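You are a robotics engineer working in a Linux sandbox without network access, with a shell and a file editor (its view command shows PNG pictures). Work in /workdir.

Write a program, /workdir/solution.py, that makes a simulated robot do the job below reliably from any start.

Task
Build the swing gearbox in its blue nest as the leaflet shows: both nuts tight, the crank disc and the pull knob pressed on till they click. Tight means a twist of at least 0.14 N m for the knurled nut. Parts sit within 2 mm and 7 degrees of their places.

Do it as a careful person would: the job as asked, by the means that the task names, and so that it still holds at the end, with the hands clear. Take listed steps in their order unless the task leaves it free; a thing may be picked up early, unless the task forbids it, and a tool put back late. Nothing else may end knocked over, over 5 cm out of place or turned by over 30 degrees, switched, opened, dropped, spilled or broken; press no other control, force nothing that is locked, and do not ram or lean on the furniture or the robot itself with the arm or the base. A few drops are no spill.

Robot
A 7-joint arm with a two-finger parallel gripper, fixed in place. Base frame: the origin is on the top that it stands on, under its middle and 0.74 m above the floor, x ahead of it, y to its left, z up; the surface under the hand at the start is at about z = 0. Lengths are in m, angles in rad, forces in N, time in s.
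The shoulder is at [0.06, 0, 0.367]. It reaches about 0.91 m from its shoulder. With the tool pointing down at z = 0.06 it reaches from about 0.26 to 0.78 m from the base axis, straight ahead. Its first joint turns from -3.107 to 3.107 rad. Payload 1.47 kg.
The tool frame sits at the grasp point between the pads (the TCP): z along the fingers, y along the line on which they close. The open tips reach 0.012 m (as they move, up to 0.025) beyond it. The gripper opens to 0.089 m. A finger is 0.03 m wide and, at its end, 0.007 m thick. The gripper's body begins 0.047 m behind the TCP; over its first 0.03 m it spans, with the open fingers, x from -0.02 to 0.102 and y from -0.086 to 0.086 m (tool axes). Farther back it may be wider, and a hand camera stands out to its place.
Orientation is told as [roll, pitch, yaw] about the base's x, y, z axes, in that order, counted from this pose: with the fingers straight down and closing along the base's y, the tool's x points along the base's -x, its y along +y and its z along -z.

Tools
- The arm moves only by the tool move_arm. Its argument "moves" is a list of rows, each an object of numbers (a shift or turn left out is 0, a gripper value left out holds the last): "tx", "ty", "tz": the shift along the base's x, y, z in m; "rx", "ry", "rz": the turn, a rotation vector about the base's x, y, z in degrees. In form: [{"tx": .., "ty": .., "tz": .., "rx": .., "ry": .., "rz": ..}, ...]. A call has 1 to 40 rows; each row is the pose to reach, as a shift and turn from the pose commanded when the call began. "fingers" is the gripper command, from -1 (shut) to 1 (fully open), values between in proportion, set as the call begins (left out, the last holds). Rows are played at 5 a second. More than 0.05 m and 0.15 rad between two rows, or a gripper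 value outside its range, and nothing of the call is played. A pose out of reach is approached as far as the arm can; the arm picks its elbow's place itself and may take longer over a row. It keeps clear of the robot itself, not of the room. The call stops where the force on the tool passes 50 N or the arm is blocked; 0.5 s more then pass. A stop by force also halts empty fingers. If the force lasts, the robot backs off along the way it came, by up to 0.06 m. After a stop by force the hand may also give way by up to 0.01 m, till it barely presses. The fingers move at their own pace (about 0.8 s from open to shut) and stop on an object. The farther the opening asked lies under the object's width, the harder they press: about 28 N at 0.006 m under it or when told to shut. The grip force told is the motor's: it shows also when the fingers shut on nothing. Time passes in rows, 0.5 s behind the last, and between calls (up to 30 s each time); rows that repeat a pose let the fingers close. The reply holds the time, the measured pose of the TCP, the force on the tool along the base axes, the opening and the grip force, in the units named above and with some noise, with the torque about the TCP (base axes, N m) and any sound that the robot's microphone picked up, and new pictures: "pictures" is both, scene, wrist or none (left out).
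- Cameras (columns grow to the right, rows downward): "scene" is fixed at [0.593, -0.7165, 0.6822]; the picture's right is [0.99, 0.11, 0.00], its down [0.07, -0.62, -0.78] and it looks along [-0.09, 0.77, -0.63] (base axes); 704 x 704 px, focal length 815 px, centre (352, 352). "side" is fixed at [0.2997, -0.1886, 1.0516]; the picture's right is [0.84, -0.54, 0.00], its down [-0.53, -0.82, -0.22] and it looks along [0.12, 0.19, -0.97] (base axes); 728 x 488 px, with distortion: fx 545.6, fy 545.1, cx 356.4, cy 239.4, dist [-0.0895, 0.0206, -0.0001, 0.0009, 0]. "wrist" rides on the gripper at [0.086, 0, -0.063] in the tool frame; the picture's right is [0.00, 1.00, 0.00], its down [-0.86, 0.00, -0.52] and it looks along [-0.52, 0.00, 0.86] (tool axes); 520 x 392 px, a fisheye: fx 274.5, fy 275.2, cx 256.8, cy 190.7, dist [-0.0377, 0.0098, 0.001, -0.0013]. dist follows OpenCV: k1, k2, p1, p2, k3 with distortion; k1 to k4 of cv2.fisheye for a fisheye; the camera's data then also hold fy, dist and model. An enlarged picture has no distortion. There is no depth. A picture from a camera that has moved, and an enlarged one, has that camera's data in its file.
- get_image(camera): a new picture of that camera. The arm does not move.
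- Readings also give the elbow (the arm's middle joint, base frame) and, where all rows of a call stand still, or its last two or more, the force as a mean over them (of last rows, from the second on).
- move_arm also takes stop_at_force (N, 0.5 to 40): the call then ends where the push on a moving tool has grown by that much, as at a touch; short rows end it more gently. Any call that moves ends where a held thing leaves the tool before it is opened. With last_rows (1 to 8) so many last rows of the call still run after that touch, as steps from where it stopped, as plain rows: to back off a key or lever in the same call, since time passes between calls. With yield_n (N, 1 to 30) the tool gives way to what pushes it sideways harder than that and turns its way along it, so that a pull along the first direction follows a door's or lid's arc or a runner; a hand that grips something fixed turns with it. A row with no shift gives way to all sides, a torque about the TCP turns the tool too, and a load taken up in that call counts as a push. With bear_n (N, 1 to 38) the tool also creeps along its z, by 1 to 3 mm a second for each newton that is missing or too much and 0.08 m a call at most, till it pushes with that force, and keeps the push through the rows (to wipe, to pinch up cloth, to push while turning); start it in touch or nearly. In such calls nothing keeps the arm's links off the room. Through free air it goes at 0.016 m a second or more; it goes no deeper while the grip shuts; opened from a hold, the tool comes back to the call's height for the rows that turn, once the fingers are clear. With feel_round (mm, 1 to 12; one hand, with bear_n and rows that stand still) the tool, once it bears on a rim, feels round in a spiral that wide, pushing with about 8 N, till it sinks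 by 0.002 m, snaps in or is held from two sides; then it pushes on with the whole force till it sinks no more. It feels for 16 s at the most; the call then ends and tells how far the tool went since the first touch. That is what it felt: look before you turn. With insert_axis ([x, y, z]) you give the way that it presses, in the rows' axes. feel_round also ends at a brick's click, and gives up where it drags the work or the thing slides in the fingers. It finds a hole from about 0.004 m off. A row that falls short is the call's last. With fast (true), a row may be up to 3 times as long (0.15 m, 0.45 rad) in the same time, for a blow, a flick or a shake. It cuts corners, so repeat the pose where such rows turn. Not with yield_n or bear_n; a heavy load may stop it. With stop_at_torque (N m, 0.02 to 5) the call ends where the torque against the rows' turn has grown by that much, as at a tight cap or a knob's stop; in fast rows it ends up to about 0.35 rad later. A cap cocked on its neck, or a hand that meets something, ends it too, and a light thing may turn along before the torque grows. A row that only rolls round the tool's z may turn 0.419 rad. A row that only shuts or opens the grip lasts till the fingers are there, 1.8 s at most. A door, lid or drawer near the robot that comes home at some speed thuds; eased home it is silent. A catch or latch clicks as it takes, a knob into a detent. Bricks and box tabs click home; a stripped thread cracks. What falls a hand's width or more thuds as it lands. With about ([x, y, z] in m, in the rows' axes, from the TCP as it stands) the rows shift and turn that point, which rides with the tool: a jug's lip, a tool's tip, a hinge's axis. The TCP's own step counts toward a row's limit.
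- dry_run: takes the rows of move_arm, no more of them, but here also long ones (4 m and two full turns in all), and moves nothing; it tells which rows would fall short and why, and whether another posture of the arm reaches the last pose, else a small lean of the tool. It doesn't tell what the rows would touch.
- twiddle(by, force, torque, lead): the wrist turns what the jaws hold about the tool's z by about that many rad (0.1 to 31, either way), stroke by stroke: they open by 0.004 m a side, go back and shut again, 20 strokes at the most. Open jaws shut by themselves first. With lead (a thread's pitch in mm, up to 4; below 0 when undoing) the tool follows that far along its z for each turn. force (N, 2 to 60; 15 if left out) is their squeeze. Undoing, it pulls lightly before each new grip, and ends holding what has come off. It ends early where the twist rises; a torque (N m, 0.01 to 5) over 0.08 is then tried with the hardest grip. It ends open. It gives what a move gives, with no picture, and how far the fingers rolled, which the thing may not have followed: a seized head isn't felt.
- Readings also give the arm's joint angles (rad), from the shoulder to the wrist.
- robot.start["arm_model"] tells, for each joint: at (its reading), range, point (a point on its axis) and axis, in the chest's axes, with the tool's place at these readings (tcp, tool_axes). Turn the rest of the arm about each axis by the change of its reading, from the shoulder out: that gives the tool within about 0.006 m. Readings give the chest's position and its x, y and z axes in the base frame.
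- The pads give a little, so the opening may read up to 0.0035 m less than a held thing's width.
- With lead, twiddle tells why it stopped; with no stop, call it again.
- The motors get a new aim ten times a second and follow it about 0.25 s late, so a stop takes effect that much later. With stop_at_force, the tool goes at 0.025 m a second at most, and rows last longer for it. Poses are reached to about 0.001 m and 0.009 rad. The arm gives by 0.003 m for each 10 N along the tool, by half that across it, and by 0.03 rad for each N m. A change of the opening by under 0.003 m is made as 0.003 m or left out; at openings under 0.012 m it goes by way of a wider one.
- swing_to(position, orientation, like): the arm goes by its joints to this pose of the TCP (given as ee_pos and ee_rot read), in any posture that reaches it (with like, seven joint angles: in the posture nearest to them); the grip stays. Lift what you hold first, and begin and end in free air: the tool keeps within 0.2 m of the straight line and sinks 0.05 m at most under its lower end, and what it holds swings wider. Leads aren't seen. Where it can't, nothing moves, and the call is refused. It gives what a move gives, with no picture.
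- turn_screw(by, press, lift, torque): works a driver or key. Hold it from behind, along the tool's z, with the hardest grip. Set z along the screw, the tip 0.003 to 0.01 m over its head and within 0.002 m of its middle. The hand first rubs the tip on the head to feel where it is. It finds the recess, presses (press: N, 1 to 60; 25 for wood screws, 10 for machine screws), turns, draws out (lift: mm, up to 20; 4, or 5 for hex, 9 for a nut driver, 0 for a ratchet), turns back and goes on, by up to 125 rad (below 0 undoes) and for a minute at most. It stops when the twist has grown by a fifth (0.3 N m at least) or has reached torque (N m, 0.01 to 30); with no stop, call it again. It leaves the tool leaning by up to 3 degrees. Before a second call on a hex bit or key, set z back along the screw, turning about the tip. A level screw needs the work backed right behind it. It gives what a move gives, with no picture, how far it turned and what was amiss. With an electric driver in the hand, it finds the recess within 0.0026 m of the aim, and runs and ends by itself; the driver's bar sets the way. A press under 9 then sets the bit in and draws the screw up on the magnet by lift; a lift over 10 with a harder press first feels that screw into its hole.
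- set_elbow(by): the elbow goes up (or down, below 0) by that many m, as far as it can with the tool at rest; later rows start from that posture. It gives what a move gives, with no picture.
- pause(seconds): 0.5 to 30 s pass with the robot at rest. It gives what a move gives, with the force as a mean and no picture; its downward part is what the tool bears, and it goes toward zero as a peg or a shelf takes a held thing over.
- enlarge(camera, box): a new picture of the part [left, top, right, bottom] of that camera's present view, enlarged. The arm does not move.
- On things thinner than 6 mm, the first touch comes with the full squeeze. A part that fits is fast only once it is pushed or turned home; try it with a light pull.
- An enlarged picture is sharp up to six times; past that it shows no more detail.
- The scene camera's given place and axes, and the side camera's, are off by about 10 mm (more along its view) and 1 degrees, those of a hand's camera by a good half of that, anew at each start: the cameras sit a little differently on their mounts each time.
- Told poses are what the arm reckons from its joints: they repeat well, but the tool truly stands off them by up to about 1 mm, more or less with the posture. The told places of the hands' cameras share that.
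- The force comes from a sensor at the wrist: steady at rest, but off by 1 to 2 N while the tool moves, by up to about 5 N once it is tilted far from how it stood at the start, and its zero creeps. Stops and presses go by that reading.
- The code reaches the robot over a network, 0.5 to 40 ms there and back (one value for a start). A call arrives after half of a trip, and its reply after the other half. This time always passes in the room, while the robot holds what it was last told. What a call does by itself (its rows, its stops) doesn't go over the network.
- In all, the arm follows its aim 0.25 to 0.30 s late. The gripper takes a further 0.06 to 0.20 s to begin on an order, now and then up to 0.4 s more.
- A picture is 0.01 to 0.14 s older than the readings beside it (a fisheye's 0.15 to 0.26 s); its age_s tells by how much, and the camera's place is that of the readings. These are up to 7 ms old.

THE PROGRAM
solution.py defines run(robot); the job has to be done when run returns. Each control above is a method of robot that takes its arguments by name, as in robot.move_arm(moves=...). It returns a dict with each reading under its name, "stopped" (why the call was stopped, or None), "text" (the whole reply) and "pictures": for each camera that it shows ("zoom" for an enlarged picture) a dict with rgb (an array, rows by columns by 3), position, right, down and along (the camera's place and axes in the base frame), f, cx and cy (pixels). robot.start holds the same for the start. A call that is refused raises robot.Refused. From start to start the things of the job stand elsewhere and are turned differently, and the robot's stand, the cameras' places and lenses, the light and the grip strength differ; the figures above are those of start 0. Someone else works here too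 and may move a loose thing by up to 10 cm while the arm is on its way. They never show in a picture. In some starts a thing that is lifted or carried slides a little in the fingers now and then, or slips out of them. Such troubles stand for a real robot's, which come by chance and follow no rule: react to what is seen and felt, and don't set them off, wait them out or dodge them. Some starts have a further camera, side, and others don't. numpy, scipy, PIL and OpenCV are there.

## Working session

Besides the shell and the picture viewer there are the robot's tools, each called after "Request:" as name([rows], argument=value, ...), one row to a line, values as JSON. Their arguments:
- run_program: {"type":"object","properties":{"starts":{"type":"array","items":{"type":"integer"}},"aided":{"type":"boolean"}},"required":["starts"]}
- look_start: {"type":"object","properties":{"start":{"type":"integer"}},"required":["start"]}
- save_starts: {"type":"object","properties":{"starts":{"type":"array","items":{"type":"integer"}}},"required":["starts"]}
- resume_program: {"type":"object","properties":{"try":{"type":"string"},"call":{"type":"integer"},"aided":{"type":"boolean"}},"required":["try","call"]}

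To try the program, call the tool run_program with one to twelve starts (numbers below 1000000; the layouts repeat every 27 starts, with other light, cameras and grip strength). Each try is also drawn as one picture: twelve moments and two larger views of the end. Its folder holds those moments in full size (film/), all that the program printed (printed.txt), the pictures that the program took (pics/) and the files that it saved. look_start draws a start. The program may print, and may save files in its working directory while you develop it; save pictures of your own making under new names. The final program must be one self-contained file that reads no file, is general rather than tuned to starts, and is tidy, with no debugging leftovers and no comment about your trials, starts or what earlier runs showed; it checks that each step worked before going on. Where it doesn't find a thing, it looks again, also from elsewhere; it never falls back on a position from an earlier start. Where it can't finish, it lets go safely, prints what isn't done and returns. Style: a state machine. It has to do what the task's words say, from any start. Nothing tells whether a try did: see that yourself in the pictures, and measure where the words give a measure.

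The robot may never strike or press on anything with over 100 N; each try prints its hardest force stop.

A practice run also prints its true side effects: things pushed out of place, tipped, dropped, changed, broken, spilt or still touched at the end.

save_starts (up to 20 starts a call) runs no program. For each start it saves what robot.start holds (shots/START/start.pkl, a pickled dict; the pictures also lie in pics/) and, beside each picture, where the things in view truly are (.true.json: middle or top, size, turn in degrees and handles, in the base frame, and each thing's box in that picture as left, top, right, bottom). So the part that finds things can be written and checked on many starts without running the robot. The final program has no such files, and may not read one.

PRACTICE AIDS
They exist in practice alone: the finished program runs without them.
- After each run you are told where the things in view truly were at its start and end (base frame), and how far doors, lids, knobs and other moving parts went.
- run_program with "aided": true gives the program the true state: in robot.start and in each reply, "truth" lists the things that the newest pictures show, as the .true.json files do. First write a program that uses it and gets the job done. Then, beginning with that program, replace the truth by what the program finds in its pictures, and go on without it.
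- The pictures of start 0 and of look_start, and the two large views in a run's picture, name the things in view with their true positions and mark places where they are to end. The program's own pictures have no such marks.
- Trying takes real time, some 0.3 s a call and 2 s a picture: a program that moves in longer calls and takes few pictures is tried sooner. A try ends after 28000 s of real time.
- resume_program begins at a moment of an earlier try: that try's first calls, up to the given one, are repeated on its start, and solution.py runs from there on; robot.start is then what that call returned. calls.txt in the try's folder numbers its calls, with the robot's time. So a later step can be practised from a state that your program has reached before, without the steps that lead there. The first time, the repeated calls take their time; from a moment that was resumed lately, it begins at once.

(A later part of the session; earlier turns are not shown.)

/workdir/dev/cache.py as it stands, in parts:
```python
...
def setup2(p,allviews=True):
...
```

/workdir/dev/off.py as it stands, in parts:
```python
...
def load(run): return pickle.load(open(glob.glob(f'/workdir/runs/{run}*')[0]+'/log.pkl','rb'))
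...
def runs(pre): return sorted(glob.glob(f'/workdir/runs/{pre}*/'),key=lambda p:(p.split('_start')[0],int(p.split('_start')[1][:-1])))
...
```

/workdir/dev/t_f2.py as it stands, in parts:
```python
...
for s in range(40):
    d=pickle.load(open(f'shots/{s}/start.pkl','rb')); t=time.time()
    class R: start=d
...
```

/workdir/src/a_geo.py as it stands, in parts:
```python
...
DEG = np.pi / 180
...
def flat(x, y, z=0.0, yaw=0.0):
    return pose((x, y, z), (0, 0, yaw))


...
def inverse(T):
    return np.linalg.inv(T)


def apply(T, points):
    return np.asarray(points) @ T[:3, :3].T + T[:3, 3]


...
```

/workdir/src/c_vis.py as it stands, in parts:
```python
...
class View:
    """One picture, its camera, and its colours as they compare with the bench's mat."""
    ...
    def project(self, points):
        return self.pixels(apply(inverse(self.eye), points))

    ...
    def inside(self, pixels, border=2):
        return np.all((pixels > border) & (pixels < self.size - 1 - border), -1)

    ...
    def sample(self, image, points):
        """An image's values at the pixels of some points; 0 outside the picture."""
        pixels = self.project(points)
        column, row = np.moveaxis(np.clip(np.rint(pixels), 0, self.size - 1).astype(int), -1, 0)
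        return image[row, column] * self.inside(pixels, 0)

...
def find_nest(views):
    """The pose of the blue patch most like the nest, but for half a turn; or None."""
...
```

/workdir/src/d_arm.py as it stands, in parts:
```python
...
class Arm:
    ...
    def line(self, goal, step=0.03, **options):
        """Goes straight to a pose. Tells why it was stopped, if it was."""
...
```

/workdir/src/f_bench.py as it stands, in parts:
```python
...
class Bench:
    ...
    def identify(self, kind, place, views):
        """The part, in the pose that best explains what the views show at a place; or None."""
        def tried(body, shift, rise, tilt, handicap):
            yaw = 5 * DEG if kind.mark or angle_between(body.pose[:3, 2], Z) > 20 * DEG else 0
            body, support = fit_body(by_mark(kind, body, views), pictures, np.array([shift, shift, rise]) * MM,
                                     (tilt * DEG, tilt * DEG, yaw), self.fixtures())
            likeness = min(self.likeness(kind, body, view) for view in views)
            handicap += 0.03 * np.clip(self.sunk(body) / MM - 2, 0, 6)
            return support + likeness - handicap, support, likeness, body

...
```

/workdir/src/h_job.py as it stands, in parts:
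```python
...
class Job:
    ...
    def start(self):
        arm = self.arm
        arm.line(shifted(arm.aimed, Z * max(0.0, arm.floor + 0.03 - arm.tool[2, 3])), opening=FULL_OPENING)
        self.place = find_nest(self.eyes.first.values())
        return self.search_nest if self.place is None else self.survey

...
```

Request:
run_program(starts=[0,1,3,5,12,14,22,26], aided=true)

```text
start 0: the program ran to its end; ended at 202 s after 168 calls; force stops 0; side effects: none; picture: runs/017_start0/film.png
truly, at the start (base frame, m): crank gear middle [0.134, 0.306, 0.017], turned 113.0 degrees; idler gear middle [0.558, 0.048, 0.01], turned -163.0 degrees; worm gear middle [0.378, 0.227, 0.018], turned -152.0 degrees; steel worm middle [0.496, -0.132, 0.004], turned 13.0 degrees; gearbox cover middle [0.619, -0.117, 0.014], turned 134.0 degrees; knurled nut middle [0.6, -0.188, 0.006], turned 2.0 degrees; knurled nut middle [0.758, -0.168, 0.006], turned 60.0 degrees; crank disc middle [0.452, -0.078, 0.009], turned -66.0 degrees; pull knob middle [0.516, -0.295, 0.01], turned -53.0 degrees
truly, at the end (base frame, m): crank gear middle [0.244, 0.437, 0.017], turned 140.0 degrees; idler gear middle [0.263, 0.401, 0.01], turned -92.0 degrees; worm gear middle [0.275, 0.436, 0.015], turned -24.0 degrees; steel worm middle [0.496, -0.132, 0.004], turned 13.0 degrees; gearbox cover middle [0.619, -0.117, 0.014], turned 134.0 degrees; knurled nut middle [0.175, 0.51, 0.008], turned -178.0 degrees; knurled nut middle [0.758, -0.168, 0.006], turned 60.0 degrees; crank disc middle [0.497, -0.361, 0.012], turned 122.0 degrees; pull knob middle [0.505, -0.257, 0.009], turned 0.0 degrees; gearbox plate middle [0.443, 0.03, 0.028], turned -39.0 degrees
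black crank gear Trouble('stopped on the way: the arm was blocked; the commanded pose is now the measured one')
solution.py:966: UserWarning: Gimbal lock detected. Setting third angle to zero since it is not possible to uniquely determine all angles.
  return any(np.isfinite(costs[i]) and self.travel(tools[index[i]], q[i]) for i in np.argsort(costs)[:8])
yellow idler gear Trouble('stopped on the way: the arm was blocked; the commanded pose is now the measured one')
white gear Trouble('stopped on the way: the arm was blocked; the commanded pose is now the measured one')
knurled nut 90 0.04
pull knob 70 0.026
crank disc 90 0.01

start 1: the program ran to its end; ended at 218 s after 158 calls; force stops 0; side effects: none; picture: runs/017_start1/film.png
truly, at the start (base frame, m): crank gear middle [0.006, 0.28, 0.017], turned -156.0 degrees; idler gear middle [0.212, 0.413, 0.01], turned -90.0 degrees; worm gear middle [0.338, 0.385, 0.018], turned 177.0 degrees; steel worm middle [0.105, 0.277, 0.004], turned -55.0 degrees; gearbox cover middle [0.543, 0.289, 0.014], turned -12.0 degrees; knurled nut middle [0.512, 0.212, 0.006], turned -75.0 degrees; knurled nut middle [0.4, 0.349, 0.006], turned 173.0 degrees; crank disc middle [0.665, 0.364, 0.009], turned 142.0 degrees; pull knob middle [0.603, 0.093, 0.01], turned -132.0 degrees; gearbox plate middle [0.356, 0.257, 0.028], turned -7.0 degrees
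truly, at the end (base frame, m): crank gear middle [0.006, 0.28, 0.017], turned -156.0 degrees; idler gear middle [-0.128, 0.463, 0.01], turned -31.0 degrees; worm gear middle [-0.031, 0.519, 0.014], turned 60.0 degrees; steel worm middle [0.105, 0.277, 0.004], turned -55.0 degrees; gearbox cover middle [0.543, 0.289, 0.014], turned -12.0 degrees; knurled nut middle [0.512, 0.212, 0.006], turned -75.0 degrees; knurled nut middle [0.544, 0.221, 0.006], turned 2.0 degrees; crank disc middle [0.55, -0.067, 0.012], turned 16.0 degrees; pull knob middle [0.526, 0.188, 0.009], turned -114.0 degrees; gearbox plate middle [0.356, 0.257, 0.028], turned -7.0 degrees
black crank gear Trouble('the black crank gear is no longer where it was')
yellow idler gear Trouble('there is no way to a good view')
worm gear 90 0.039
knurled nut 0 0.095
pull knob 74 0.119
crank disc 90 0.023

start 3: the program ran to its end; ended at 226 s after 181 calls; force stops 1, the hardest at 94 N; side effects: none; picture: runs/017_start3/film.png
truly, at the start (base frame, m): crank gear middle [0.356, 0.399, 0.017], turned -80.0 degrees; idler gear middle [0.27, 0.407, 0.01], turned 132.0 degrees; worm gear middle [0.183, 0.457, 0.018], turned -171.0 degrees; steel worm middle [0.105, 0.392, 0.006], turned -159.0 degrees; gearbox cover middle [0.607, 0.417, 0.014], turned -23.0 degrees; knurled nut middle [0.509, 0.285, 0.006], turned -176.0 degrees; knurled nut middle [0.301, 0.22, 0.006], turned -22.0 degrees; crank disc middle [0.513, 0.208, 0.009], turned 137.0 degrees; pull knob middle [0.468, 0.274, 0.01], turned -165.0 degrees; gearbox plate middle [0.336, 0.302, 0.028], turned 0.0 degrees; gearbox leaflet middle [0.351, 0.589, 0.133], turned 0.0 degrees
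truly, at the end (base frame, m): crank gear middle [0.587, 0.007, 0.011], turned -178.0 degrees; idler gear middle [-0.247, 0.428, 0.011], turned 1.0 degrees; worm gear middle [-0.207, 0.504, 0.015], turned 149.0 degrees; steel worm middle [0.105, 0.392, 0.006], turned -159.0 degrees; gearbox cover middle [0.607, 0.417, 0.014], turned -23.0 degrees; knurled nut middle [0.509, 0.285, 0.006], turned -176.0 degrees; knurled nut middle [-0.099, 0.48, 0.006], turned 152.0 degrees; crank disc middle [0.026, 0.389, 0.012], turned 120.0 degrees; pull knob middle [0.548, 0.128, 0.009], turned -173.0 degrees; gearbox plate middle [0.336, 0.302, 0.028], turned 0.0 degrees; gearbox leaflet middle [0.351, 0.589, 0.133], turned 0.0 degrees
crank gear 119 0.1
yellow idler gear Trouble('stopped on the way: the force on the tool passed its limit at 94 N (the readings are from after the stop); the commanded pose is now the measured one')
white gear Trouble('there is no way to a good view')
knurled nut 180 0.049
pull knob 70 0.027
crank disc 90 0.117

start 5: the program ran to its end; ended at 278 s after 201 calls; force stops 0; side effects: none; picture: runs/017_start5/film.png
truly, at the start (base frame, m): crank gear middle [0.261, 0.353, 0.017], turned -74.0 degrees; idler gear middle [0.037, 0.308, 0.01], turned -168.0 degrees; worm gear middle [0.311, 0.15, 0.018], turned -65.0 degrees; steel worm middle [0.374, 0.076, 0.004], turned -164.0 degrees; gearbox cover middle [0.473, -0.127, 0.014], turned -99.0 degrees; knurled nut middle [0.542, -0.242, 0.006], turned -51.0 degrees; knurled nut middle [0.583, -0.168, 0.006], turned -11.0 degrees; crank disc middle [0.178, -0.114, 0.009], turned 141.0 degrees; pull knob middle [0.43, -0.257, 0.01], turned 130.0 degrees; gearbox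 plate middle [0.304, 0.019, 0.028], turned -51.0 degrees; gearbox leaflet middle [0.498, 0.169, 0.133], turned -49.0 degrees
truly, at the end (base frame, m): crank gear middle [0.116, 0.518, 0.017], turned -29.0 degrees; idler gear middle [0.423, -0.341, 0.01], turned 36.0 degrees; worm gear middle [0.338, -0.454, 0.018], turned -112.0 degrees; steel worm middle [0.374, 0.076, 0.004], turned -164.0 degrees; gearbox cover middle [0.473, -0.127, 0.014], turned -99.0 degrees; knurled nut middle [0.542, -0.242, 0.006], turned -51.0 degrees; knurled nut middle [0.263, 0.407, 0.008], turned -16.0 degrees; crank disc middle [0.178, -0.115, 0.009], turned 137.0 degrees; pull knob middle [0.217, 0.486, 0.01], turned -162.0 degrees
crank gear 0 0.044
idler gear 0 0.024
worm gear 0 0.039
solution.py:966: UserWarning: Gimbal lock detected. Setting third angle to zero since it is not possible to uniquely determine all angles.
  return any(np.isfinite(costs[i]) and self.travel(tools[index[i]], q[i]) for i in np.argsort(costs)[:8])
knurled nut 90 0.077
pull knob 90 0.017
crank disc Trouble('stopped on the way: the arm was blocked; the commanded pose is now the measured one')

start 12: the program ran to its end; ended at 229 s after 171 calls; force stops 0; side effects: none; picture: runs/017_start12/film.png
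truly, at the start (base frame, m): crank gear middle [0.381, -0.342, 0.017], turned -6.0 degrees; idler gear middle [0.395, -0.102, 0.01], turned 62.0 degrees; worm gear middle [0.366, 0.106, 0.018], turned -18.0 degrees; steel worm middle [0.14, -0.233, 0.004], turned 146.0 degrees; gearbox cover middle [0.026, -0.544, 0.014], turned -164.0 degrees; knurled nut middle [0.189, -0.234, 0.006], turned -77.0 degrees; knurled nut middle [0.318, -0.406, 0.006], turned 140.0 degrees; crank disc middle [0.04, -0.294, 0.009], turned -56.0 degrees; pull knob middle [0.334, -0.17, 0.01], turned -160.0 degrees; gearbox leaflet middle [0.541, -0.245, 0.133], turned -92.0 degrees; gearbox plate middle [0.261, -0.248, 0.028], turned -90.0 degrees
truly, at the end (base frame, m): 
crank gear 0 0.052
idler gear 0 0.028
worm gear 122 0.07
knurled nut 90 0.034
pull knob ValueError('min() iterable argument is empty')
crank disc ValueError('min() iterable argument is empty')

start 14: the program ran to its end; ended at 224 s after 171 calls; force stops 0; side effects: none; picture: runs/017_start14/film.png
truly, at the start (base frame, m): crank gear middle [0.111, 0.349, 0.021], turned -122.0 degrees; idler gear middle [0.367, 0.361, 0.01], turned 24.0 degrees; worm gear middle [0.465, 0.364, 0.018], turned 38.0 degrees; steel worm middle [0.251, 0.347, 0.004], turned -87.0 degrees; gearbox cover middle [0.533, 0.159, 0.014], turned -60.0 degrees; knurled nut middle [0.613, 0.256, 0.006], turned -14.0 degrees; knurled nut middle [0.396, 0.057, 0.006], turned 146.0 degrees; crank disc middle [0.671, 0.002, 0.009], turned 115.0 degrees; pull knob middle [0.519, 0.303, 0.01], turned 34.0 degrees; gearbox leaflet middle [0.351, 0.522, 0.133], turned -5.0 degrees; gearbox plate middle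 [0.359, 0.237, 0.028], turned -5.0 degrees
truly, at the end (base frame, m): crank gear middle [-0.173, 0.488, 0.011], turned -97.0 degrees; idler gear middle [-0.054, 0.523, 0.01], turned 152.0 degrees; worm gear middle [-0.113, 0.493, 0.015], turned -174.0 degrees; steel worm middle [0.251, 0.347, 0.004], turned -87.0 degrees; gearbox cover middle [0.533, 0.159, 0.014], turned -60.0 degrees; knurled nut middle [0.613, 0.256, 0.006], turned -14.0 degrees; knurled nut middle [0.354, 0.144, 0.006], turned 175.0 degrees; crank disc middle [-0.164, 0.419, 0.009], turned -140.0 degrees; pull knob middle [0.032, 0.389, 0.01], turned 126.0 degrees
crank gear 119 0.092
yellow idler gear Trouble('there is no way to a good view')
white gear Trouble('there is no way to a good view')
knurled nut Trouble('the knurled nut is no longer where it was')
pull knob 90 0.127
crank disc Trouble('stopped on the way: the arm was blocked; the commanded pose is now the measured one')

start 22: the program ran to its end; ended at 260 s after 201 calls; force stops 0; side effects: none; picture: runs/017_start22/film.png
truly, at the start (base frame, m): crank gear middle [-0.006, 0.354, 0.017], turned -28.0 degrees; idler gear middle [0.305, 0.372, 0.01], turned 22.0 degrees; worm gear middle [0.478, 0.182, 0.018], turned 58.0 degrees; steel worm middle [0.004, 0.426, 0.004], turned -43.0 degrees; gearbox cover middle [0.626, 0.412, 0.014], turned -130.0 degrees; knurled nut middle [0.624, 0.13, 0.006], turned 63.0 degrees; knurled nut middle [0.605, 0.254, 0.006], turned -136.0 degrees; crank disc middle [0.675, 0.24, 0.009], turned 94.0 degrees; pull knob middle [0.424, 0.052, 0.01], turned -43.0 degrees; gearbox plate middle [0.357, 0.261, 0.028], turned -3.0 degrees; gearbox leaflet middle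 [0.295, 0.535, 0.133], turned -7.0 degrees
truly, at the end (base frame, m): crank gear middle [-0.139, 0.495, 0.017], turned 3.0 degrees; idler gear middle [0.598, 0.006, 0.01], turned 39.0 degrees; worm gear middle [0.514, 0.072, 0.012], turned -23.0 degrees; steel worm middle [0.004, 0.426, 0.004], turned -43.0 degrees; gearbox cover middle [0.626, 0.412, 0.014], turned -130.0 degrees; knurled nut middle [0.572, 0.204, 0.008], turned 118.0 degrees; knurled nut middle [0.605, 0.254, 0.006], turned -136.0 degrees; crank disc middle [0.576, 0.188, 0.009], turned 170.0 degrees; pull knob middle [0.526, 0.235, 0.01], turned 35.0 degrees; gearbox plate middle [0.357, 0.261, 0.028], turned -3.0 degrees
crank gear 0 0.048
idler gear 0 0.027
worm gear 122 0.061
knurled nut 90 0.04
pull knob 90 0.02
crank disc 134 0.058

start 26: the program ran to its end; ended at 247 s after 183 calls; force stops 0; side effects: none; picture: runs/017_start26/film.png
truly, at the start (base frame, m): crank gear middle [0.603, 0.43, 0.017], turned -143.0 degrees; idler gear middle [0.709, 0.153, 0.01], turned 111.0 degrees; worm gear middle [0.379, 0.085, 0.018], turned -154.0 degrees; steel worm middle [0.581, 0.073, 0.004], turned 155.0 degrees; gearbox cover middle [0.401, -0.109, 0.014], turned -149.0 degrees; knurled nut middle [0.329, -0.006, 0.006], turned -3.0 degrees; knurled nut middle [0.327, 0.057, 0.006], turned -126.0 degrees; crank disc middle [0.542, -0.039, 0.009], turned -74.0 degrees; pull knob middle [0.261, 0.054, 0.01], turned 171.0 degrees; gearbox plate middle [0.52, 0.138, 0.028], turned -136.0 degrees; gearbox leaflet middle [0.709, -0.066, 0.133], turned -138.0 degrees
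truly, at the end (base frame, m): crank gear middle [0.427, 0.363, 0.011], turned 174.0 degrees; idler gear middle [0.466, 0.292, 0.01], turned 158.0 degrees; worm gear middle [0.314, 0.421, 0.015], turned -97.0 degrees; steel worm middle [0.581, 0.073, 0.004], turned 155.0 degrees; gearbox cover middle [0.401, -0.109, 0.014], turned -149.0 degrees; knurled nut middle [0.21, -0.393, 0.008], turned 4.0 degrees; knurled nut middle [0.327, 0.057, 0.006], turned -126.0 degrees; crank disc middle [0.4, -0.385, 0.006], turned 92.0 degrees; pull knob middle [0.384, -0.292, 0.01], turned -107.0 degrees
crank gear 119 0.018
idler gear 0 0.03
worm gear 61 0.047
knurled nut 90 0.11
pull knob 90 0.102
crank disc 157 0.119
```

```bash
cd /workdir && for s in 0 3 5 14; do echo == $s; grep -B3 -E "blocked|passed its" runs/017_start$s/debug.txt | grep -E "^  #|DROP" | cut -c1-210; done; echo; grep -E "identify|grip" runs/017_start1/debug.txt | head -4; python - <<'E'
import pickle,numpy as np
np.set_printoptions(precision=2,suppress=True,linewidth=200)
for s in (0,3,5,14):
    L=pickle.load(open(f'runs/017_start{s}/log.pkl','rb')); q=None
    for i,(n,k,r) in enumerate(L):
        if r.get('stopped') and ('blocked' in r['stopped'] or 'passed its' in r['stopped']): print(s,i,'from',q,'like',np.array(k.get('like',0)),'got',np.array(r['joint angles']),np.array(k['position']),r['elbow'])
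        if 'joint angles' in r: q=np.array(r['joint angles'])
E
```

```text
== 0
  #29 swing  t31.1 w48 c5 p[0.1802, 0.3984, 0.0892] r[ 0.2   0.77 -3.08] F[0.0, 0.1, -0.1] o0.0115 g19.8    dq 0.02
  #30 swing  t32.4 w50 c5 p[0.1949, 0.4343, 0.0904] r[ 0.1   0.95 -2.97] F[-0.4, 0.1, 0.1] o0.0115 g19.7  the arm was blocked; the commanded pose is now the measured one  dq 0.22
  #51 swing  t52.4 w78 c6 p[0.2434, 0.4116, 0.094] r[0.07 1.   2.76] F[-0.2, 0.2, 0.3] o0.012 g20.0  the arm was blocked; the commanded pose is now the measured one  dq 0.11
  #72 swing  t70.4 w105 c7 p[0.2305, 0.4339, 0.1] r[0.09 0.94 3.07] F[-0.5, 0.0, 0.3] o0.0088 g27.8    dq 0.01
  #73 swing  t71.5 w107 c7 p[0.2264, 0.4438, 0.0995] r[ 0.07  0.98 -3.13] F[-0.7, 0.7, 0.7] o0.0088 g28.3  the arm was blocked; the commanded pose is now the measured one  dq 0.30
== 3
  #58 swing  t76.2 w107 c8 p[-0.1391, 0.4521, 0.1512] r[0.26 0.68 1.21] F[0.0, 0.8, -0.7] o0.0421 g0.1    dq 0.02
  #59 swing  t77.5 w108 c8 p[-0.1491, 0.4909, 0.261] r[0.   0.   1.75] F[0.1, -0.2, -0.2] o0.0421 g0.0    dq 0.03
  #61 get_image
  #62 swing  t80.0 w112 c8 p[-0.2378, 0.5015, 0.1696] r[0.   0.   2.01] F[4.7, -1.7, 1.9] o0.0421 g0.0  the force on the tool passed its limit at 94 N (the readings are from after the stop); the commanded pose 
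== 5
DROP crank disc False 0 [ 0.189 -0.108  0.072]
  #198 move_1 {'fingers': 0.236} t270.9 w370 c29 p[0.1889, -0.1081, 0.072] r[0.   0.   0.53] F[0.2, -0.4, 0.6] o0.0552 g0.1 {'mean force': [0.26, -0.47, 0.58]}  
  #200 swing  t275.4 w374 c29 p[0.3346, 0.1431, 0.1745] r[-0.02  0.05  2.21] F[0.2, -0.5, 0.3] o0.0552 g0.1    dq 0.03
  #201 swing  t277.7 w376 c29 p[0.0708, 0.4864, 0.2454] r[ 0.    0.   -2.49] F[0.3, -0.1, 0.6] o0.0552 g0.0  the arm was blocked; the commanded pose is now the measured one  dq 0.08
== 14
  #168 swing  t220.0 w303 c23 p[-0.0659, 0.587, 0.1901] r[-0.39  0.52 -2.26] F[0.6, 0.0, 0.2] o0.0547 g0.0    dq 0.03
  #169 swing  t221.3 w304 c23 p[-0.0697, 0.5463, 0.1387] r[-0.45  0.09 -3.14] F[0.5, 0.4, 0.0] o0.0547 g0.1    dq 0.01
  #170 swing  t222.8 w305 c23 p[-0.1018, 0.4916, 0.0946] r[-0.21 -0.12  2.27] F[0.2, 0.1, 0.0] o0.0547 g0.0    dq 0.07
  #171 swing  t223.9 w307 c23 p[-0.1196, 0.4687, 0.0804] r[-0.1  -0.11  1.88] F[0.6, 0.4, 0.2] o0.0547 g0.0  the arm was blocked; the commanded pose is now the measured one  dq 0.29

identify black crank gear [[0.63, 0.57], [0.65, 0.55]] 2 0.63 0.57 [0.006 0.28  0.018] 0
grip 0.0119 0 1.12 2.06 [ 1.791  0.161 -0.006  2.861 -0.008  0.118 -0.71 ]
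identify black crank gear [[0.64, 0.44], [0.64, 0.44], [0.28, 0.31]] 20 0.64 0.44 [0.007 0.28  0.018] 0
identify yellow idler gear [[0.72, 1.0], [0.74, 1.0]] 2 0.72 1.0 [0.212 0.413 0.011] 0
0 30 from [ 1.79  0.52 -0.2   2.25 -0.92  0.88  2.41] like [ 1.94  0.65 -0.28  2.19 -1.44  0.88  2.75] got [ 1.85  0.59 -0.24  2.22 -1.23  0.89  2.61] [0.18 0.47 0.09] [0.0141, 0.1999, 0.582]
0 51 from [ 1.02  0.24 -0.04  2.52 -0.51  0.96  2.37] like [ 1.88  0.8  -0.27  1.9  -0.83  1.15  2.59] got [ 1.77  0.73 -0.26  1.96 -0.8   1.14  2.56] [0.21 0.44 0.09] [0.027, 0.2319, 0.55]
0 73 from [ 1.77  0.63 -0.23  2.1  -1.03  0.98  2.53] like [ 1.94  0.65 -0.28  2.19 -1.44  0.88  2.75] got [ 1.8   0.63 -0.24  2.12 -1.14  0.95  2.58] [0.18 0.47 0.09] [0.023, 0.2111, 0.574]
3 62 from [ 1.55  0.3   0.46  1.89 -0.16  0.99 -2.81] like [ 1.8   0.72  0.46  1.67 -0.4   0.85 -2.81] got [ 1.7   0.62  0.49  1.73 -0.36  0.88 -2.81] [-0.28  0.49  0.14] [0.01, 0.2039, 0.5781]
5 201 from [ 0.02  0.23  0.6   2.29  2.85 -0.66 -1.38] like [ 1.34  0.7   0.42  1.34  2.86 -1.16 -2.06] got [ 1.26  0.7   0.5   1.37  2.79 -1.17 -1.99] [0.05 0.49 0.25] [0.1041, 0.2211, 0.5609]
14 171 from [ 1.75  0.84  0.4   1.59  2.4  -0.71  0.31] like [ 1.9   0.94  0.25  1.43  2.85 -0.8   0.85] got [ 1.81  0.88  0.34  1.53  2.57 -0.75  0.56] [-0.16  0.44  0.07] [-0.0181, 0.246, 0.5148]
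```

View /workdir/runs/017_start3/film.png

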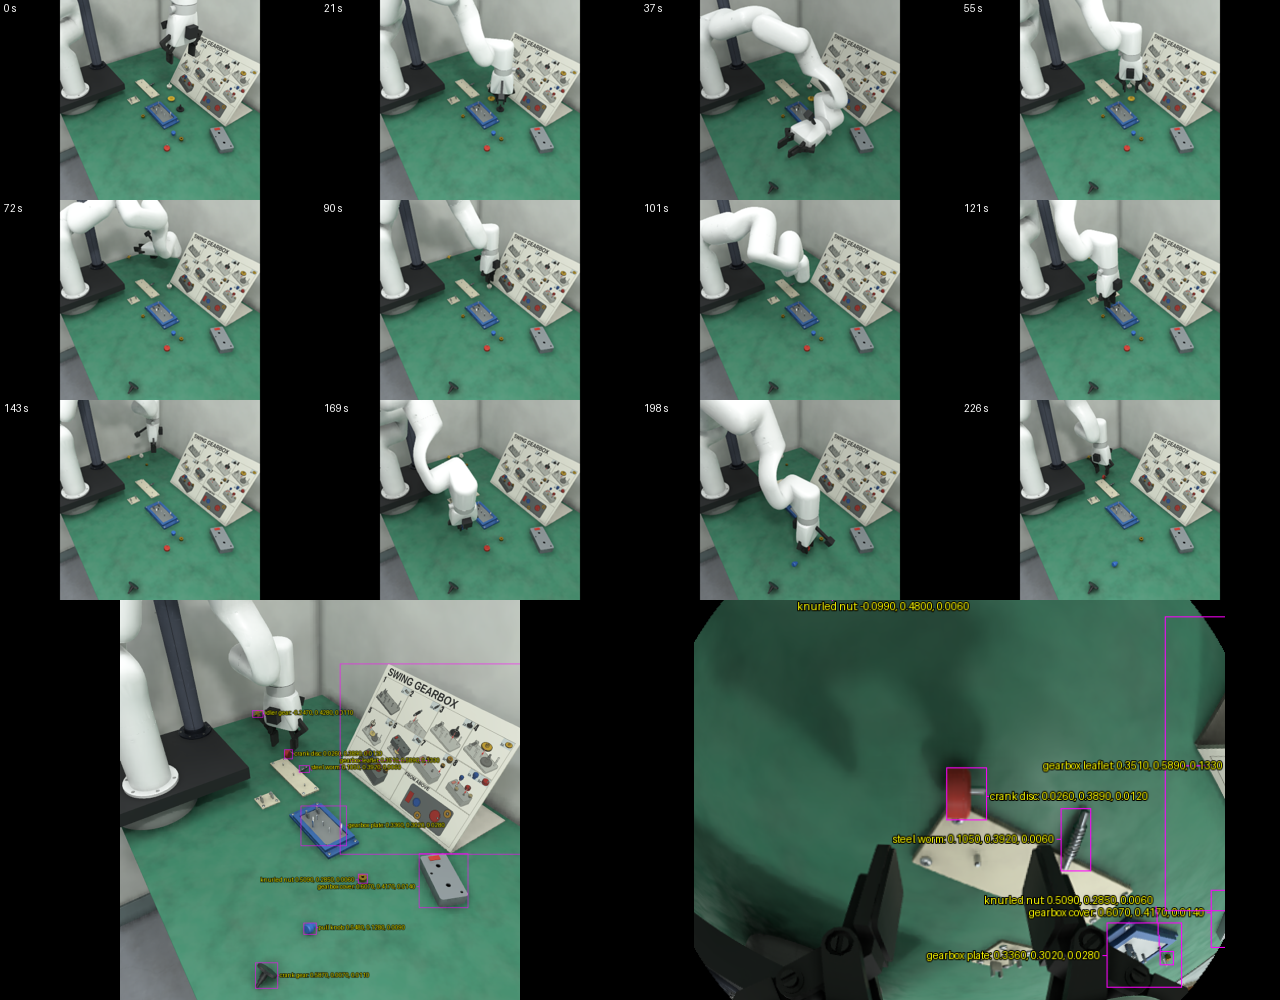

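```bash
cd /workdir && ls shots | tr '\n' ' '; ls shots/0 shots/0/pics; cat > dev/t_wall.py <<'E'
from dev.off import *
ims=[]
for s in range(27):
    st=pickle.load(open(f'shots/{s}/start.pkl','rb'))
    T={}
    for f in glob.glob(f'shots/{s}/pics/*.true.json'):
        d=json.load(open(f)); d=d if isinstance(d,list) else next(v for v in d.values() if isinstance(v,list))
        for t in d: T[t['name']]=t
    V=[View(p) for n,p in st['pictures'].items()]
    if 'gearbox plate' not in T:
        n=find_nest(V); print(s,'no plate'); continue
    t=T['gearbox plate']; P=flat(*t['centre'][:2],0,t['yaw']*DEG)
    xs,ys=np.meshgrid(np.arange(-1,1,0.005),np.arange(0.6,-0.6,-0.005))
    g=apply(P,np.dstack([xs,ys,0*xs]))
    im=np.zeros(xs.shape+(3,),np.uint8)
    for v,n in zip(V,st['pictures']):
        if n=='wrist': continue
        ok=(apply(inverse(v.eye),g)[...,2]>0.05)&v.inside(v.project(g))
        if n=='side': ok&=(im.sum(2)==0)&(np.linalg.norm(apply(inverse(v.eye),g)[...,:2]/apply(inverse(v.eye),g)[...,2:],axis=-1)<0.85)
        c=np.dstack([v.sample(v.rgb[...,k],g) for k in (2,1,0)]); im[ok]=c[ok]
    for x in (-0.6,0.6): cv2.line(im,(int((x+1)/0.005),0),(int((x+1)/0.005),240),(0,0,255),1)
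    b=apply(inverse(P),np.zeros(3)); cv2.circle(im,(int((b[0]+1)/0.005),int((0.6-b[1])/0.005)),4,(255,0,255),-1)
    cv2.putText(im,str(s),(3,18),0,0.6,(0,0,255),2); ims.append(im)
while len(ims)%4: ims.append(0*ims[0])
cv2.imwrite('view/w.png',np.vstack([np.hstack(ims[i:i+4]) for i in range(0,len(ims),4)]))
E
python -m dev.t_wall
```

```text
0 1 10 11 12 13 14 15 16 17 18 19 2 20 21 22 23 24 25 26 27 28 29 3 30 31 32 33 34 35 36 37 38 39 4 5 6 7 8 9 shots/0:
pics
start.pkl

shots/0/pics:
000_scene.json
000_scene.png
000_scene.true.json
000_side.json
000_side.png
000_side.true.json
000_wrist.json
000_wrist.png
000_wrist.true.json
0 no plate
13 no plate
```

View /workdir/view/w.png

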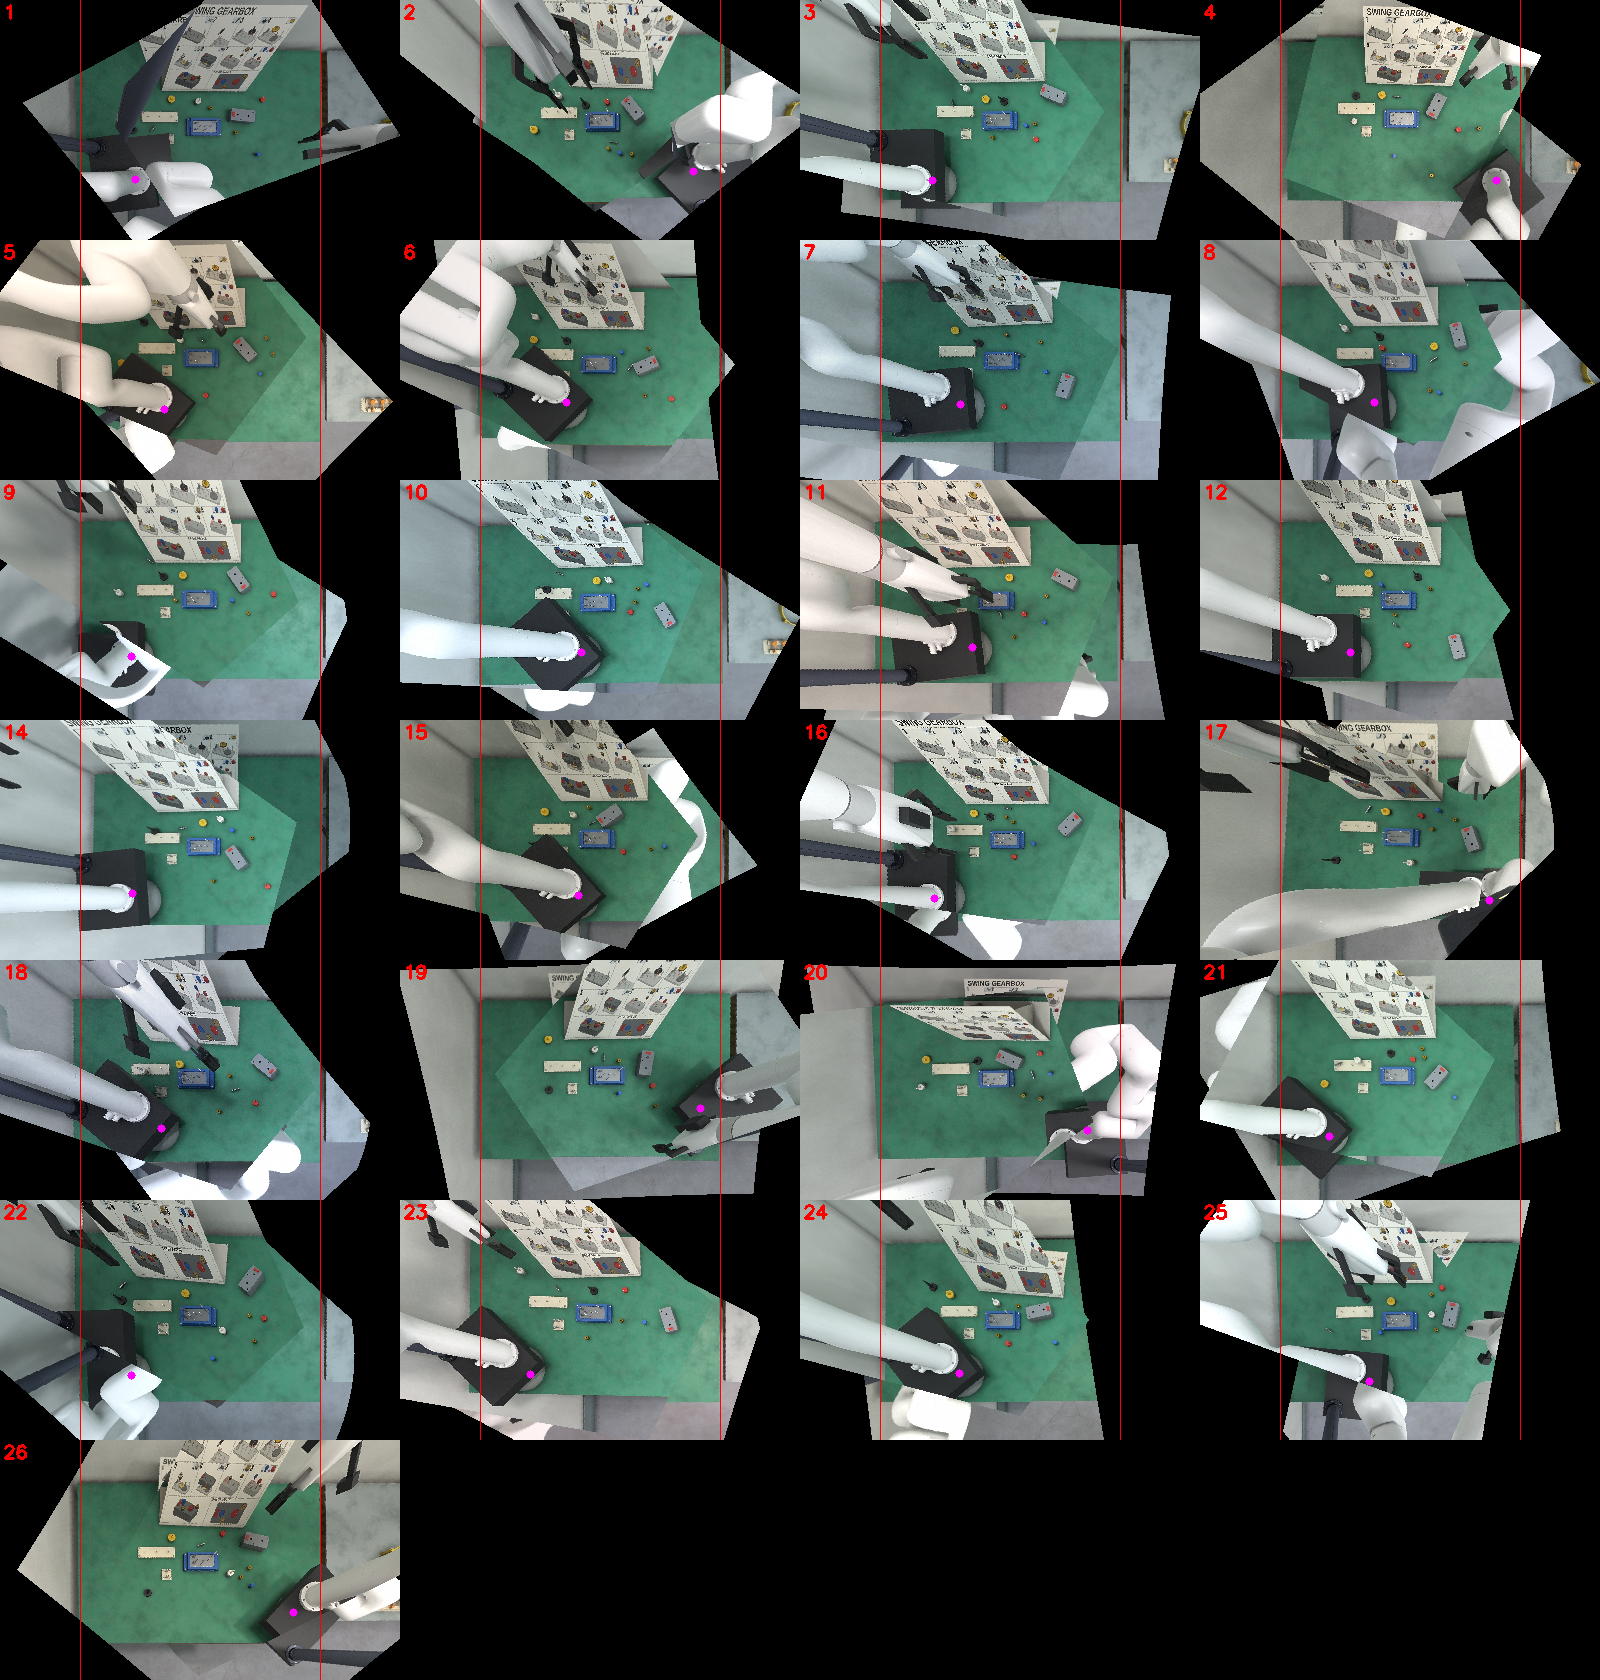

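```bash
cd /workdir && python - <<'E'
import pickle,glob,cv2,numpy as np
ims=[]
def tile(rgb,txt):
    im=cv2.resize(rgb[:,:,::-1],(200,200),interpolation=cv2.INTER_AREA); cv2.putText(im,txt,(3,14),0,0.45,(0,0,255),1); return im
for p in sorted(glob.glob('runs/017*')):
    L=pickle.load(open(p+'/log.pkl','rb'))
    if p.endswith('start1'):
        for i in [i for i,(n,k,r) in enumerate(L) if n=='enlarge'][3:5]: ims.append(tile(L[i][2]['pictures']['zoom']['rgb'],f'1 {i}'))
    for name,m,t in pickle.load(open(p+'/marks.pkl','rb')):
        if t['tilt']>0:
            for i in m[2:]: ims.append(tile(L[i][2]['pictures']['zoom']['rgb'],f"{p.split('start')[1]} {i} t{t['tilt']}"))
while len(ims)%8: ims.append(0*ims[0])
cv2.imwrite('view/w.png',np.vstack([np.hstack(ims[i:i+8]) for i in range(0,len(ims),8)]))
E
```

```text
(no output)
```

View /workdir/view/w.png

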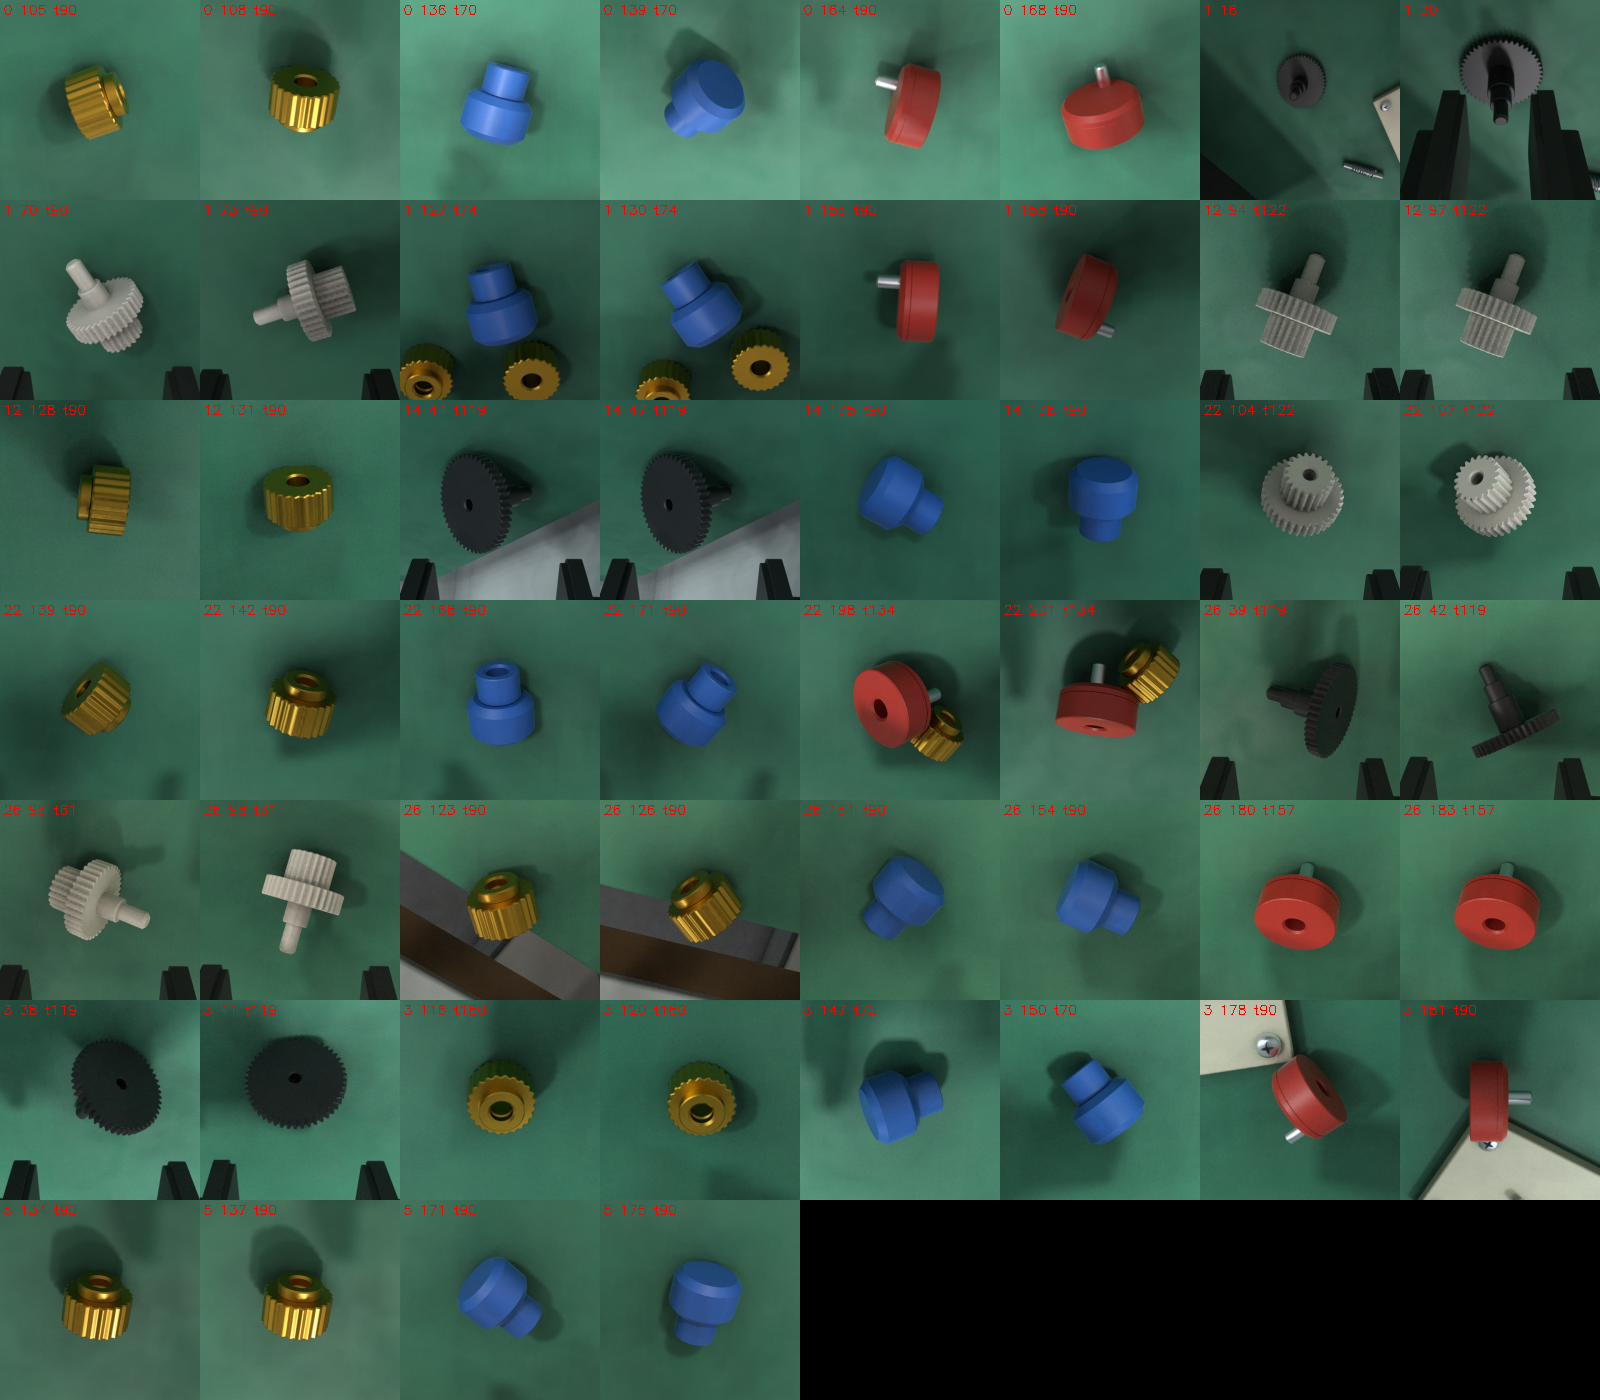

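```bash
cd /workdir && cat > dev/t_fall.py <<'E'
from dev.cache import *
from multiprocessing import Pool
def cases():
    out=[]
    for p in runs('017'):
        for name,m,t in pickle.load(open(p+'marks.pkl','rb')): out.append((p,name,m,t))
    out.append((R('015_start75'),'idler gear',[76,79,83,87],{'centre':[0.37,0.078,0.017],'tilt':142}))
    return out
def one(c):
    p,name,m,t=c; j,V=setup2(p); k=KN[name]; b=j.bench; vs=[V(i) for i in m]; ctr=np.array(t['centre'])
    wide=[round(1000*np.linalg.norm((l[:3,3]-ctr)[:2])) for l in b.leads(k,vs[:1])]
    leads=b.leads(k,vs[1:2],0.3); txt=f"{p.split('start')[1][:-1]:>2} {name[:9]:9} t{t['tilt']:3} wide{wide}"
    if not leads: return txt+' NO LEAD',None
    lead=min(leads,key=lambda l:np.linalg.norm((l[:3,3]-ctr)[:2])); txt+=f" lead{1000*np.linalg.norm((lead[:3,3]-ctr)[:2]):.0f}"
    last=None
    for n in (2,3):
        log=[]; globals()['debug']=lambda *a:log.append(a); t0=time.time()
        import dev.off as o; o.debug=globals()['debug']
        body=b.identify(k,lead,vs[1:n]); a=[x for x in log if x[0]=='identify'][-1]
        txt+=f" | s{a[4]:.2f} l{a[5]:.2f} t{a[7]:3} d{1000*np.linalg.norm((a[6]-ctr)[:2]):.1f} {time.time()-t0:.0f}s"+(' NONE' if body is None else ' BAD ' if abs(a[7]-t['tilt'])>8 else '     ')
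        last=body or last
    return txt,(None if last is None else last.pose)
if __name__=='__main__':
    C=[c for c in cases() if len(sys.argv)<2 or any(a in c[1] for a in sys.argv[1:])]; C.sort(key=lambda c:c[1])
    with Pool(2) as P: res=P.map(one,C)
    for r in res: print(r[0])
    pickle.dump([(c,r[1]) for c,r in zip(C,res)],open('dev/fall.pkl','wb'))
E
OMP_NUM_THREADS=1 OPENBLAS_NUM_THREADS=1 python -m dev.t_fall
```

```text
 0 crank dis t 90 wide[2] lead3 | s0.57 l0.89 t 88 d0.8 3s      | s0.63 l0.86 t 90 d0.7 6s     
 1 crank dis t 90 wide[4] lead3 | s0.71 l0.94 t 90 d1.2 3s      | s0.70 l0.92 t 90 d1.4 6s     
 3 crank dis t 90 wide[1] lead3 | s0.63 l0.92 t 89 d1.0 3s      | s0.65 l0.90 t 90 d0.9 6s     
22 crank dis t134 wide[4, 290] lead4 | s0.54 l0.77 t161 d0.8 3s BAD  | s0.45 l0.77 t158 d1.4 6s BAD 
26 crank dis t157 wide[1] lead3 | s0.34 l0.98 t  0 d2.6 0s BAD  | s0.33 l0.91 t  0 d1.9 0s BAD 
 3 crank gea t119 wide[7] lead7 | s0.64 l0.52 t119 d0.5 2s      | s0.60 l0.30 t120 d1.1 4s NONE
 5 crank gea t  0 wide[1] lead1 | s0.55 l0.97 t  0 d1.2 0s      | s0.61 l0.57 t  0 d1.4 0s     
12 crank gea t  0 wide[1] lead1 | s0.65 l0.69 t  0 d0.4 0s      | s0.67 l0.68 t  0 d0.9 0s     
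14 crank gea t119 wide[7] lead9 | s0.60 l0.96 t120 d0.4 2s      | s0.58 l0.88 t120 d0.8 3s     
22 crank gea t  0 wide[2] lead1 | s0.43 l0.92 t  0 d0.9 0s      | s0.51 l0.90 t  0 d0.5 0s     
26 crank gea t119 wide[] lead6 | s0.68 l0.63 t119 d0.4 2s      | s0.63 l0.43 t119 d0.6 4s NONE
 5 idler gea t  0 wide[4] lead3 | s0.70 l0.94 t  0 d1.4 0s      | s0.74 l0.85 t  0 d2.0 0s     
12 idler gea t  0 wide[1] lead1 | s0.67 l0.99 t  0 d0.3 0s      | s0.71 l0.96 t  0 d1.1 0s     
22 idler gea t  0 wide[2] lead2 | s0.65 l0.99 t  0 d1.3 0s      | s0.71 l0.92 t  0 d0.3 0s     
26 idler gea t  0 wide[2] lead0 | s0.72 l1.00 t  0 d0.8 0s      | s0.73 l0.97 t  0 d1.6 0s     
75 idler gea t142 wide[4] lead3 | s0.32 l0.84 t  0 d1.7 0s BAD  | s0.49 l0.94 t 37 d1.9 7s BAD 
 0 knurled n t 90 wide[1, 149, 140] lead2 | s0.84 l1.00 t 90 d0.8 2s      | s0.78 l0.97 t 90 d0.5 3s     
 1 knurled n t  0 wide[1, 31] lead2 | s0.76 l0.98 t  0 d0.7 0s      | s0.75 l0.97 t  0 d0.4 0s     
 3 knurled n t180 wide[0, 158, 155] lead0 | s0.72 l0.96 t  0 d0.5 0s BAD  | s0.72 l0.89 t  0 d1.2 0s BAD 
 5 knurled n t 90 wide[0] lead2 | s0.72 l0.96 t 90 d0.5 2s      | s0.71 l0.93 t 90 d0.5 3s     
12 knurled n t 90 wide[2] lead1 | s0.40 l0.79 t  0 d3.1 0s BAD  | s0.39 l0.81 t  0 d2.6 0s BAD 
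22 knurled n t 90 wide[1, 60] lead2 | s0.85 l0.99 t 88 d1.4 1s      | s0.76 l0.99 t 90 d0.3 3s     
26 knurled n t 90 wide[1] lead3 | s0.80 l0.78 t 86 d0.9 1s      | s0.72 l0.58 t 88 d0.6 3s     
 0 pull knob t 70 wide[1] lead2 | s0.77 l0.99 t 70 d0.8 3s      | s0.71 l0.97 t 70 d0.3 6s     
 1 pull knob t 74 wide[1] lead1 | s0.75 l1.00 t 74 d1.0 3s      | s0.70 l0.96 t 74 d0.8 6s     
 3 pull knob t 70 wide[2] lead2 | s0.76 l1.00 t 70 d0.4 3s      | s0.78 l0.99 t 70 d0.8 7s     
 5 pull knob t 90 wide[5] lead3 | s0.73 l0.99 t 89 d1.2 3s      | s0.77 l0.97 t 90 d1.1 6s     
14 pull knob t 90 wide[3] lead1 | s0.62 l0.99 t 89 d0.4 3s      | s0.68 l0.98 t 90 d0.4 7s     
22 pull knob t 90 wide[1] lead1 | s0.67 l0.99 t 91 d0.5 3s      | s0.72 l0.97 t 91 d1.1 7s     
26 pull knob t 90 wide[2] lead1 | s0.74 l0.99 t 92 d0.4 3s      | s0.70 l0.98 t 90 d0.2 7s     
 1 worm gear t 90 wide[7, 688, 614, 240] lead5 | s0.26 l0.71 t  0 d3.8 3s BAD  | s0.24 l0.72 t  0 d4.3 7s BAD 
 5 worm gear t  0 wide[1, 139, 405] lead2 | s0.54 l0.98 t  0 d0.7 0s      | s0.59 l0.96 t  0 d0.1 0s     
12 worm gear t122 wide[4] lead4 | s0.36 l0.80 t  0 d5.6 0s BAD  | s0.71 l0.91 t122 d0.3 7s     
22 worm gear t122 wide[5, 334, 228, 455] lead5 | s0.64 l0.99 t122 d1.4 3s      | s0.58 l0.90 t122 d1.3 7s     
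26 worm gear t 61 wide[4] lead4 | s0.34 l0.84 t 29 d6.6 3s BAD  | s0.21 l0.83 t  0 d4.7 6s BAD 
```

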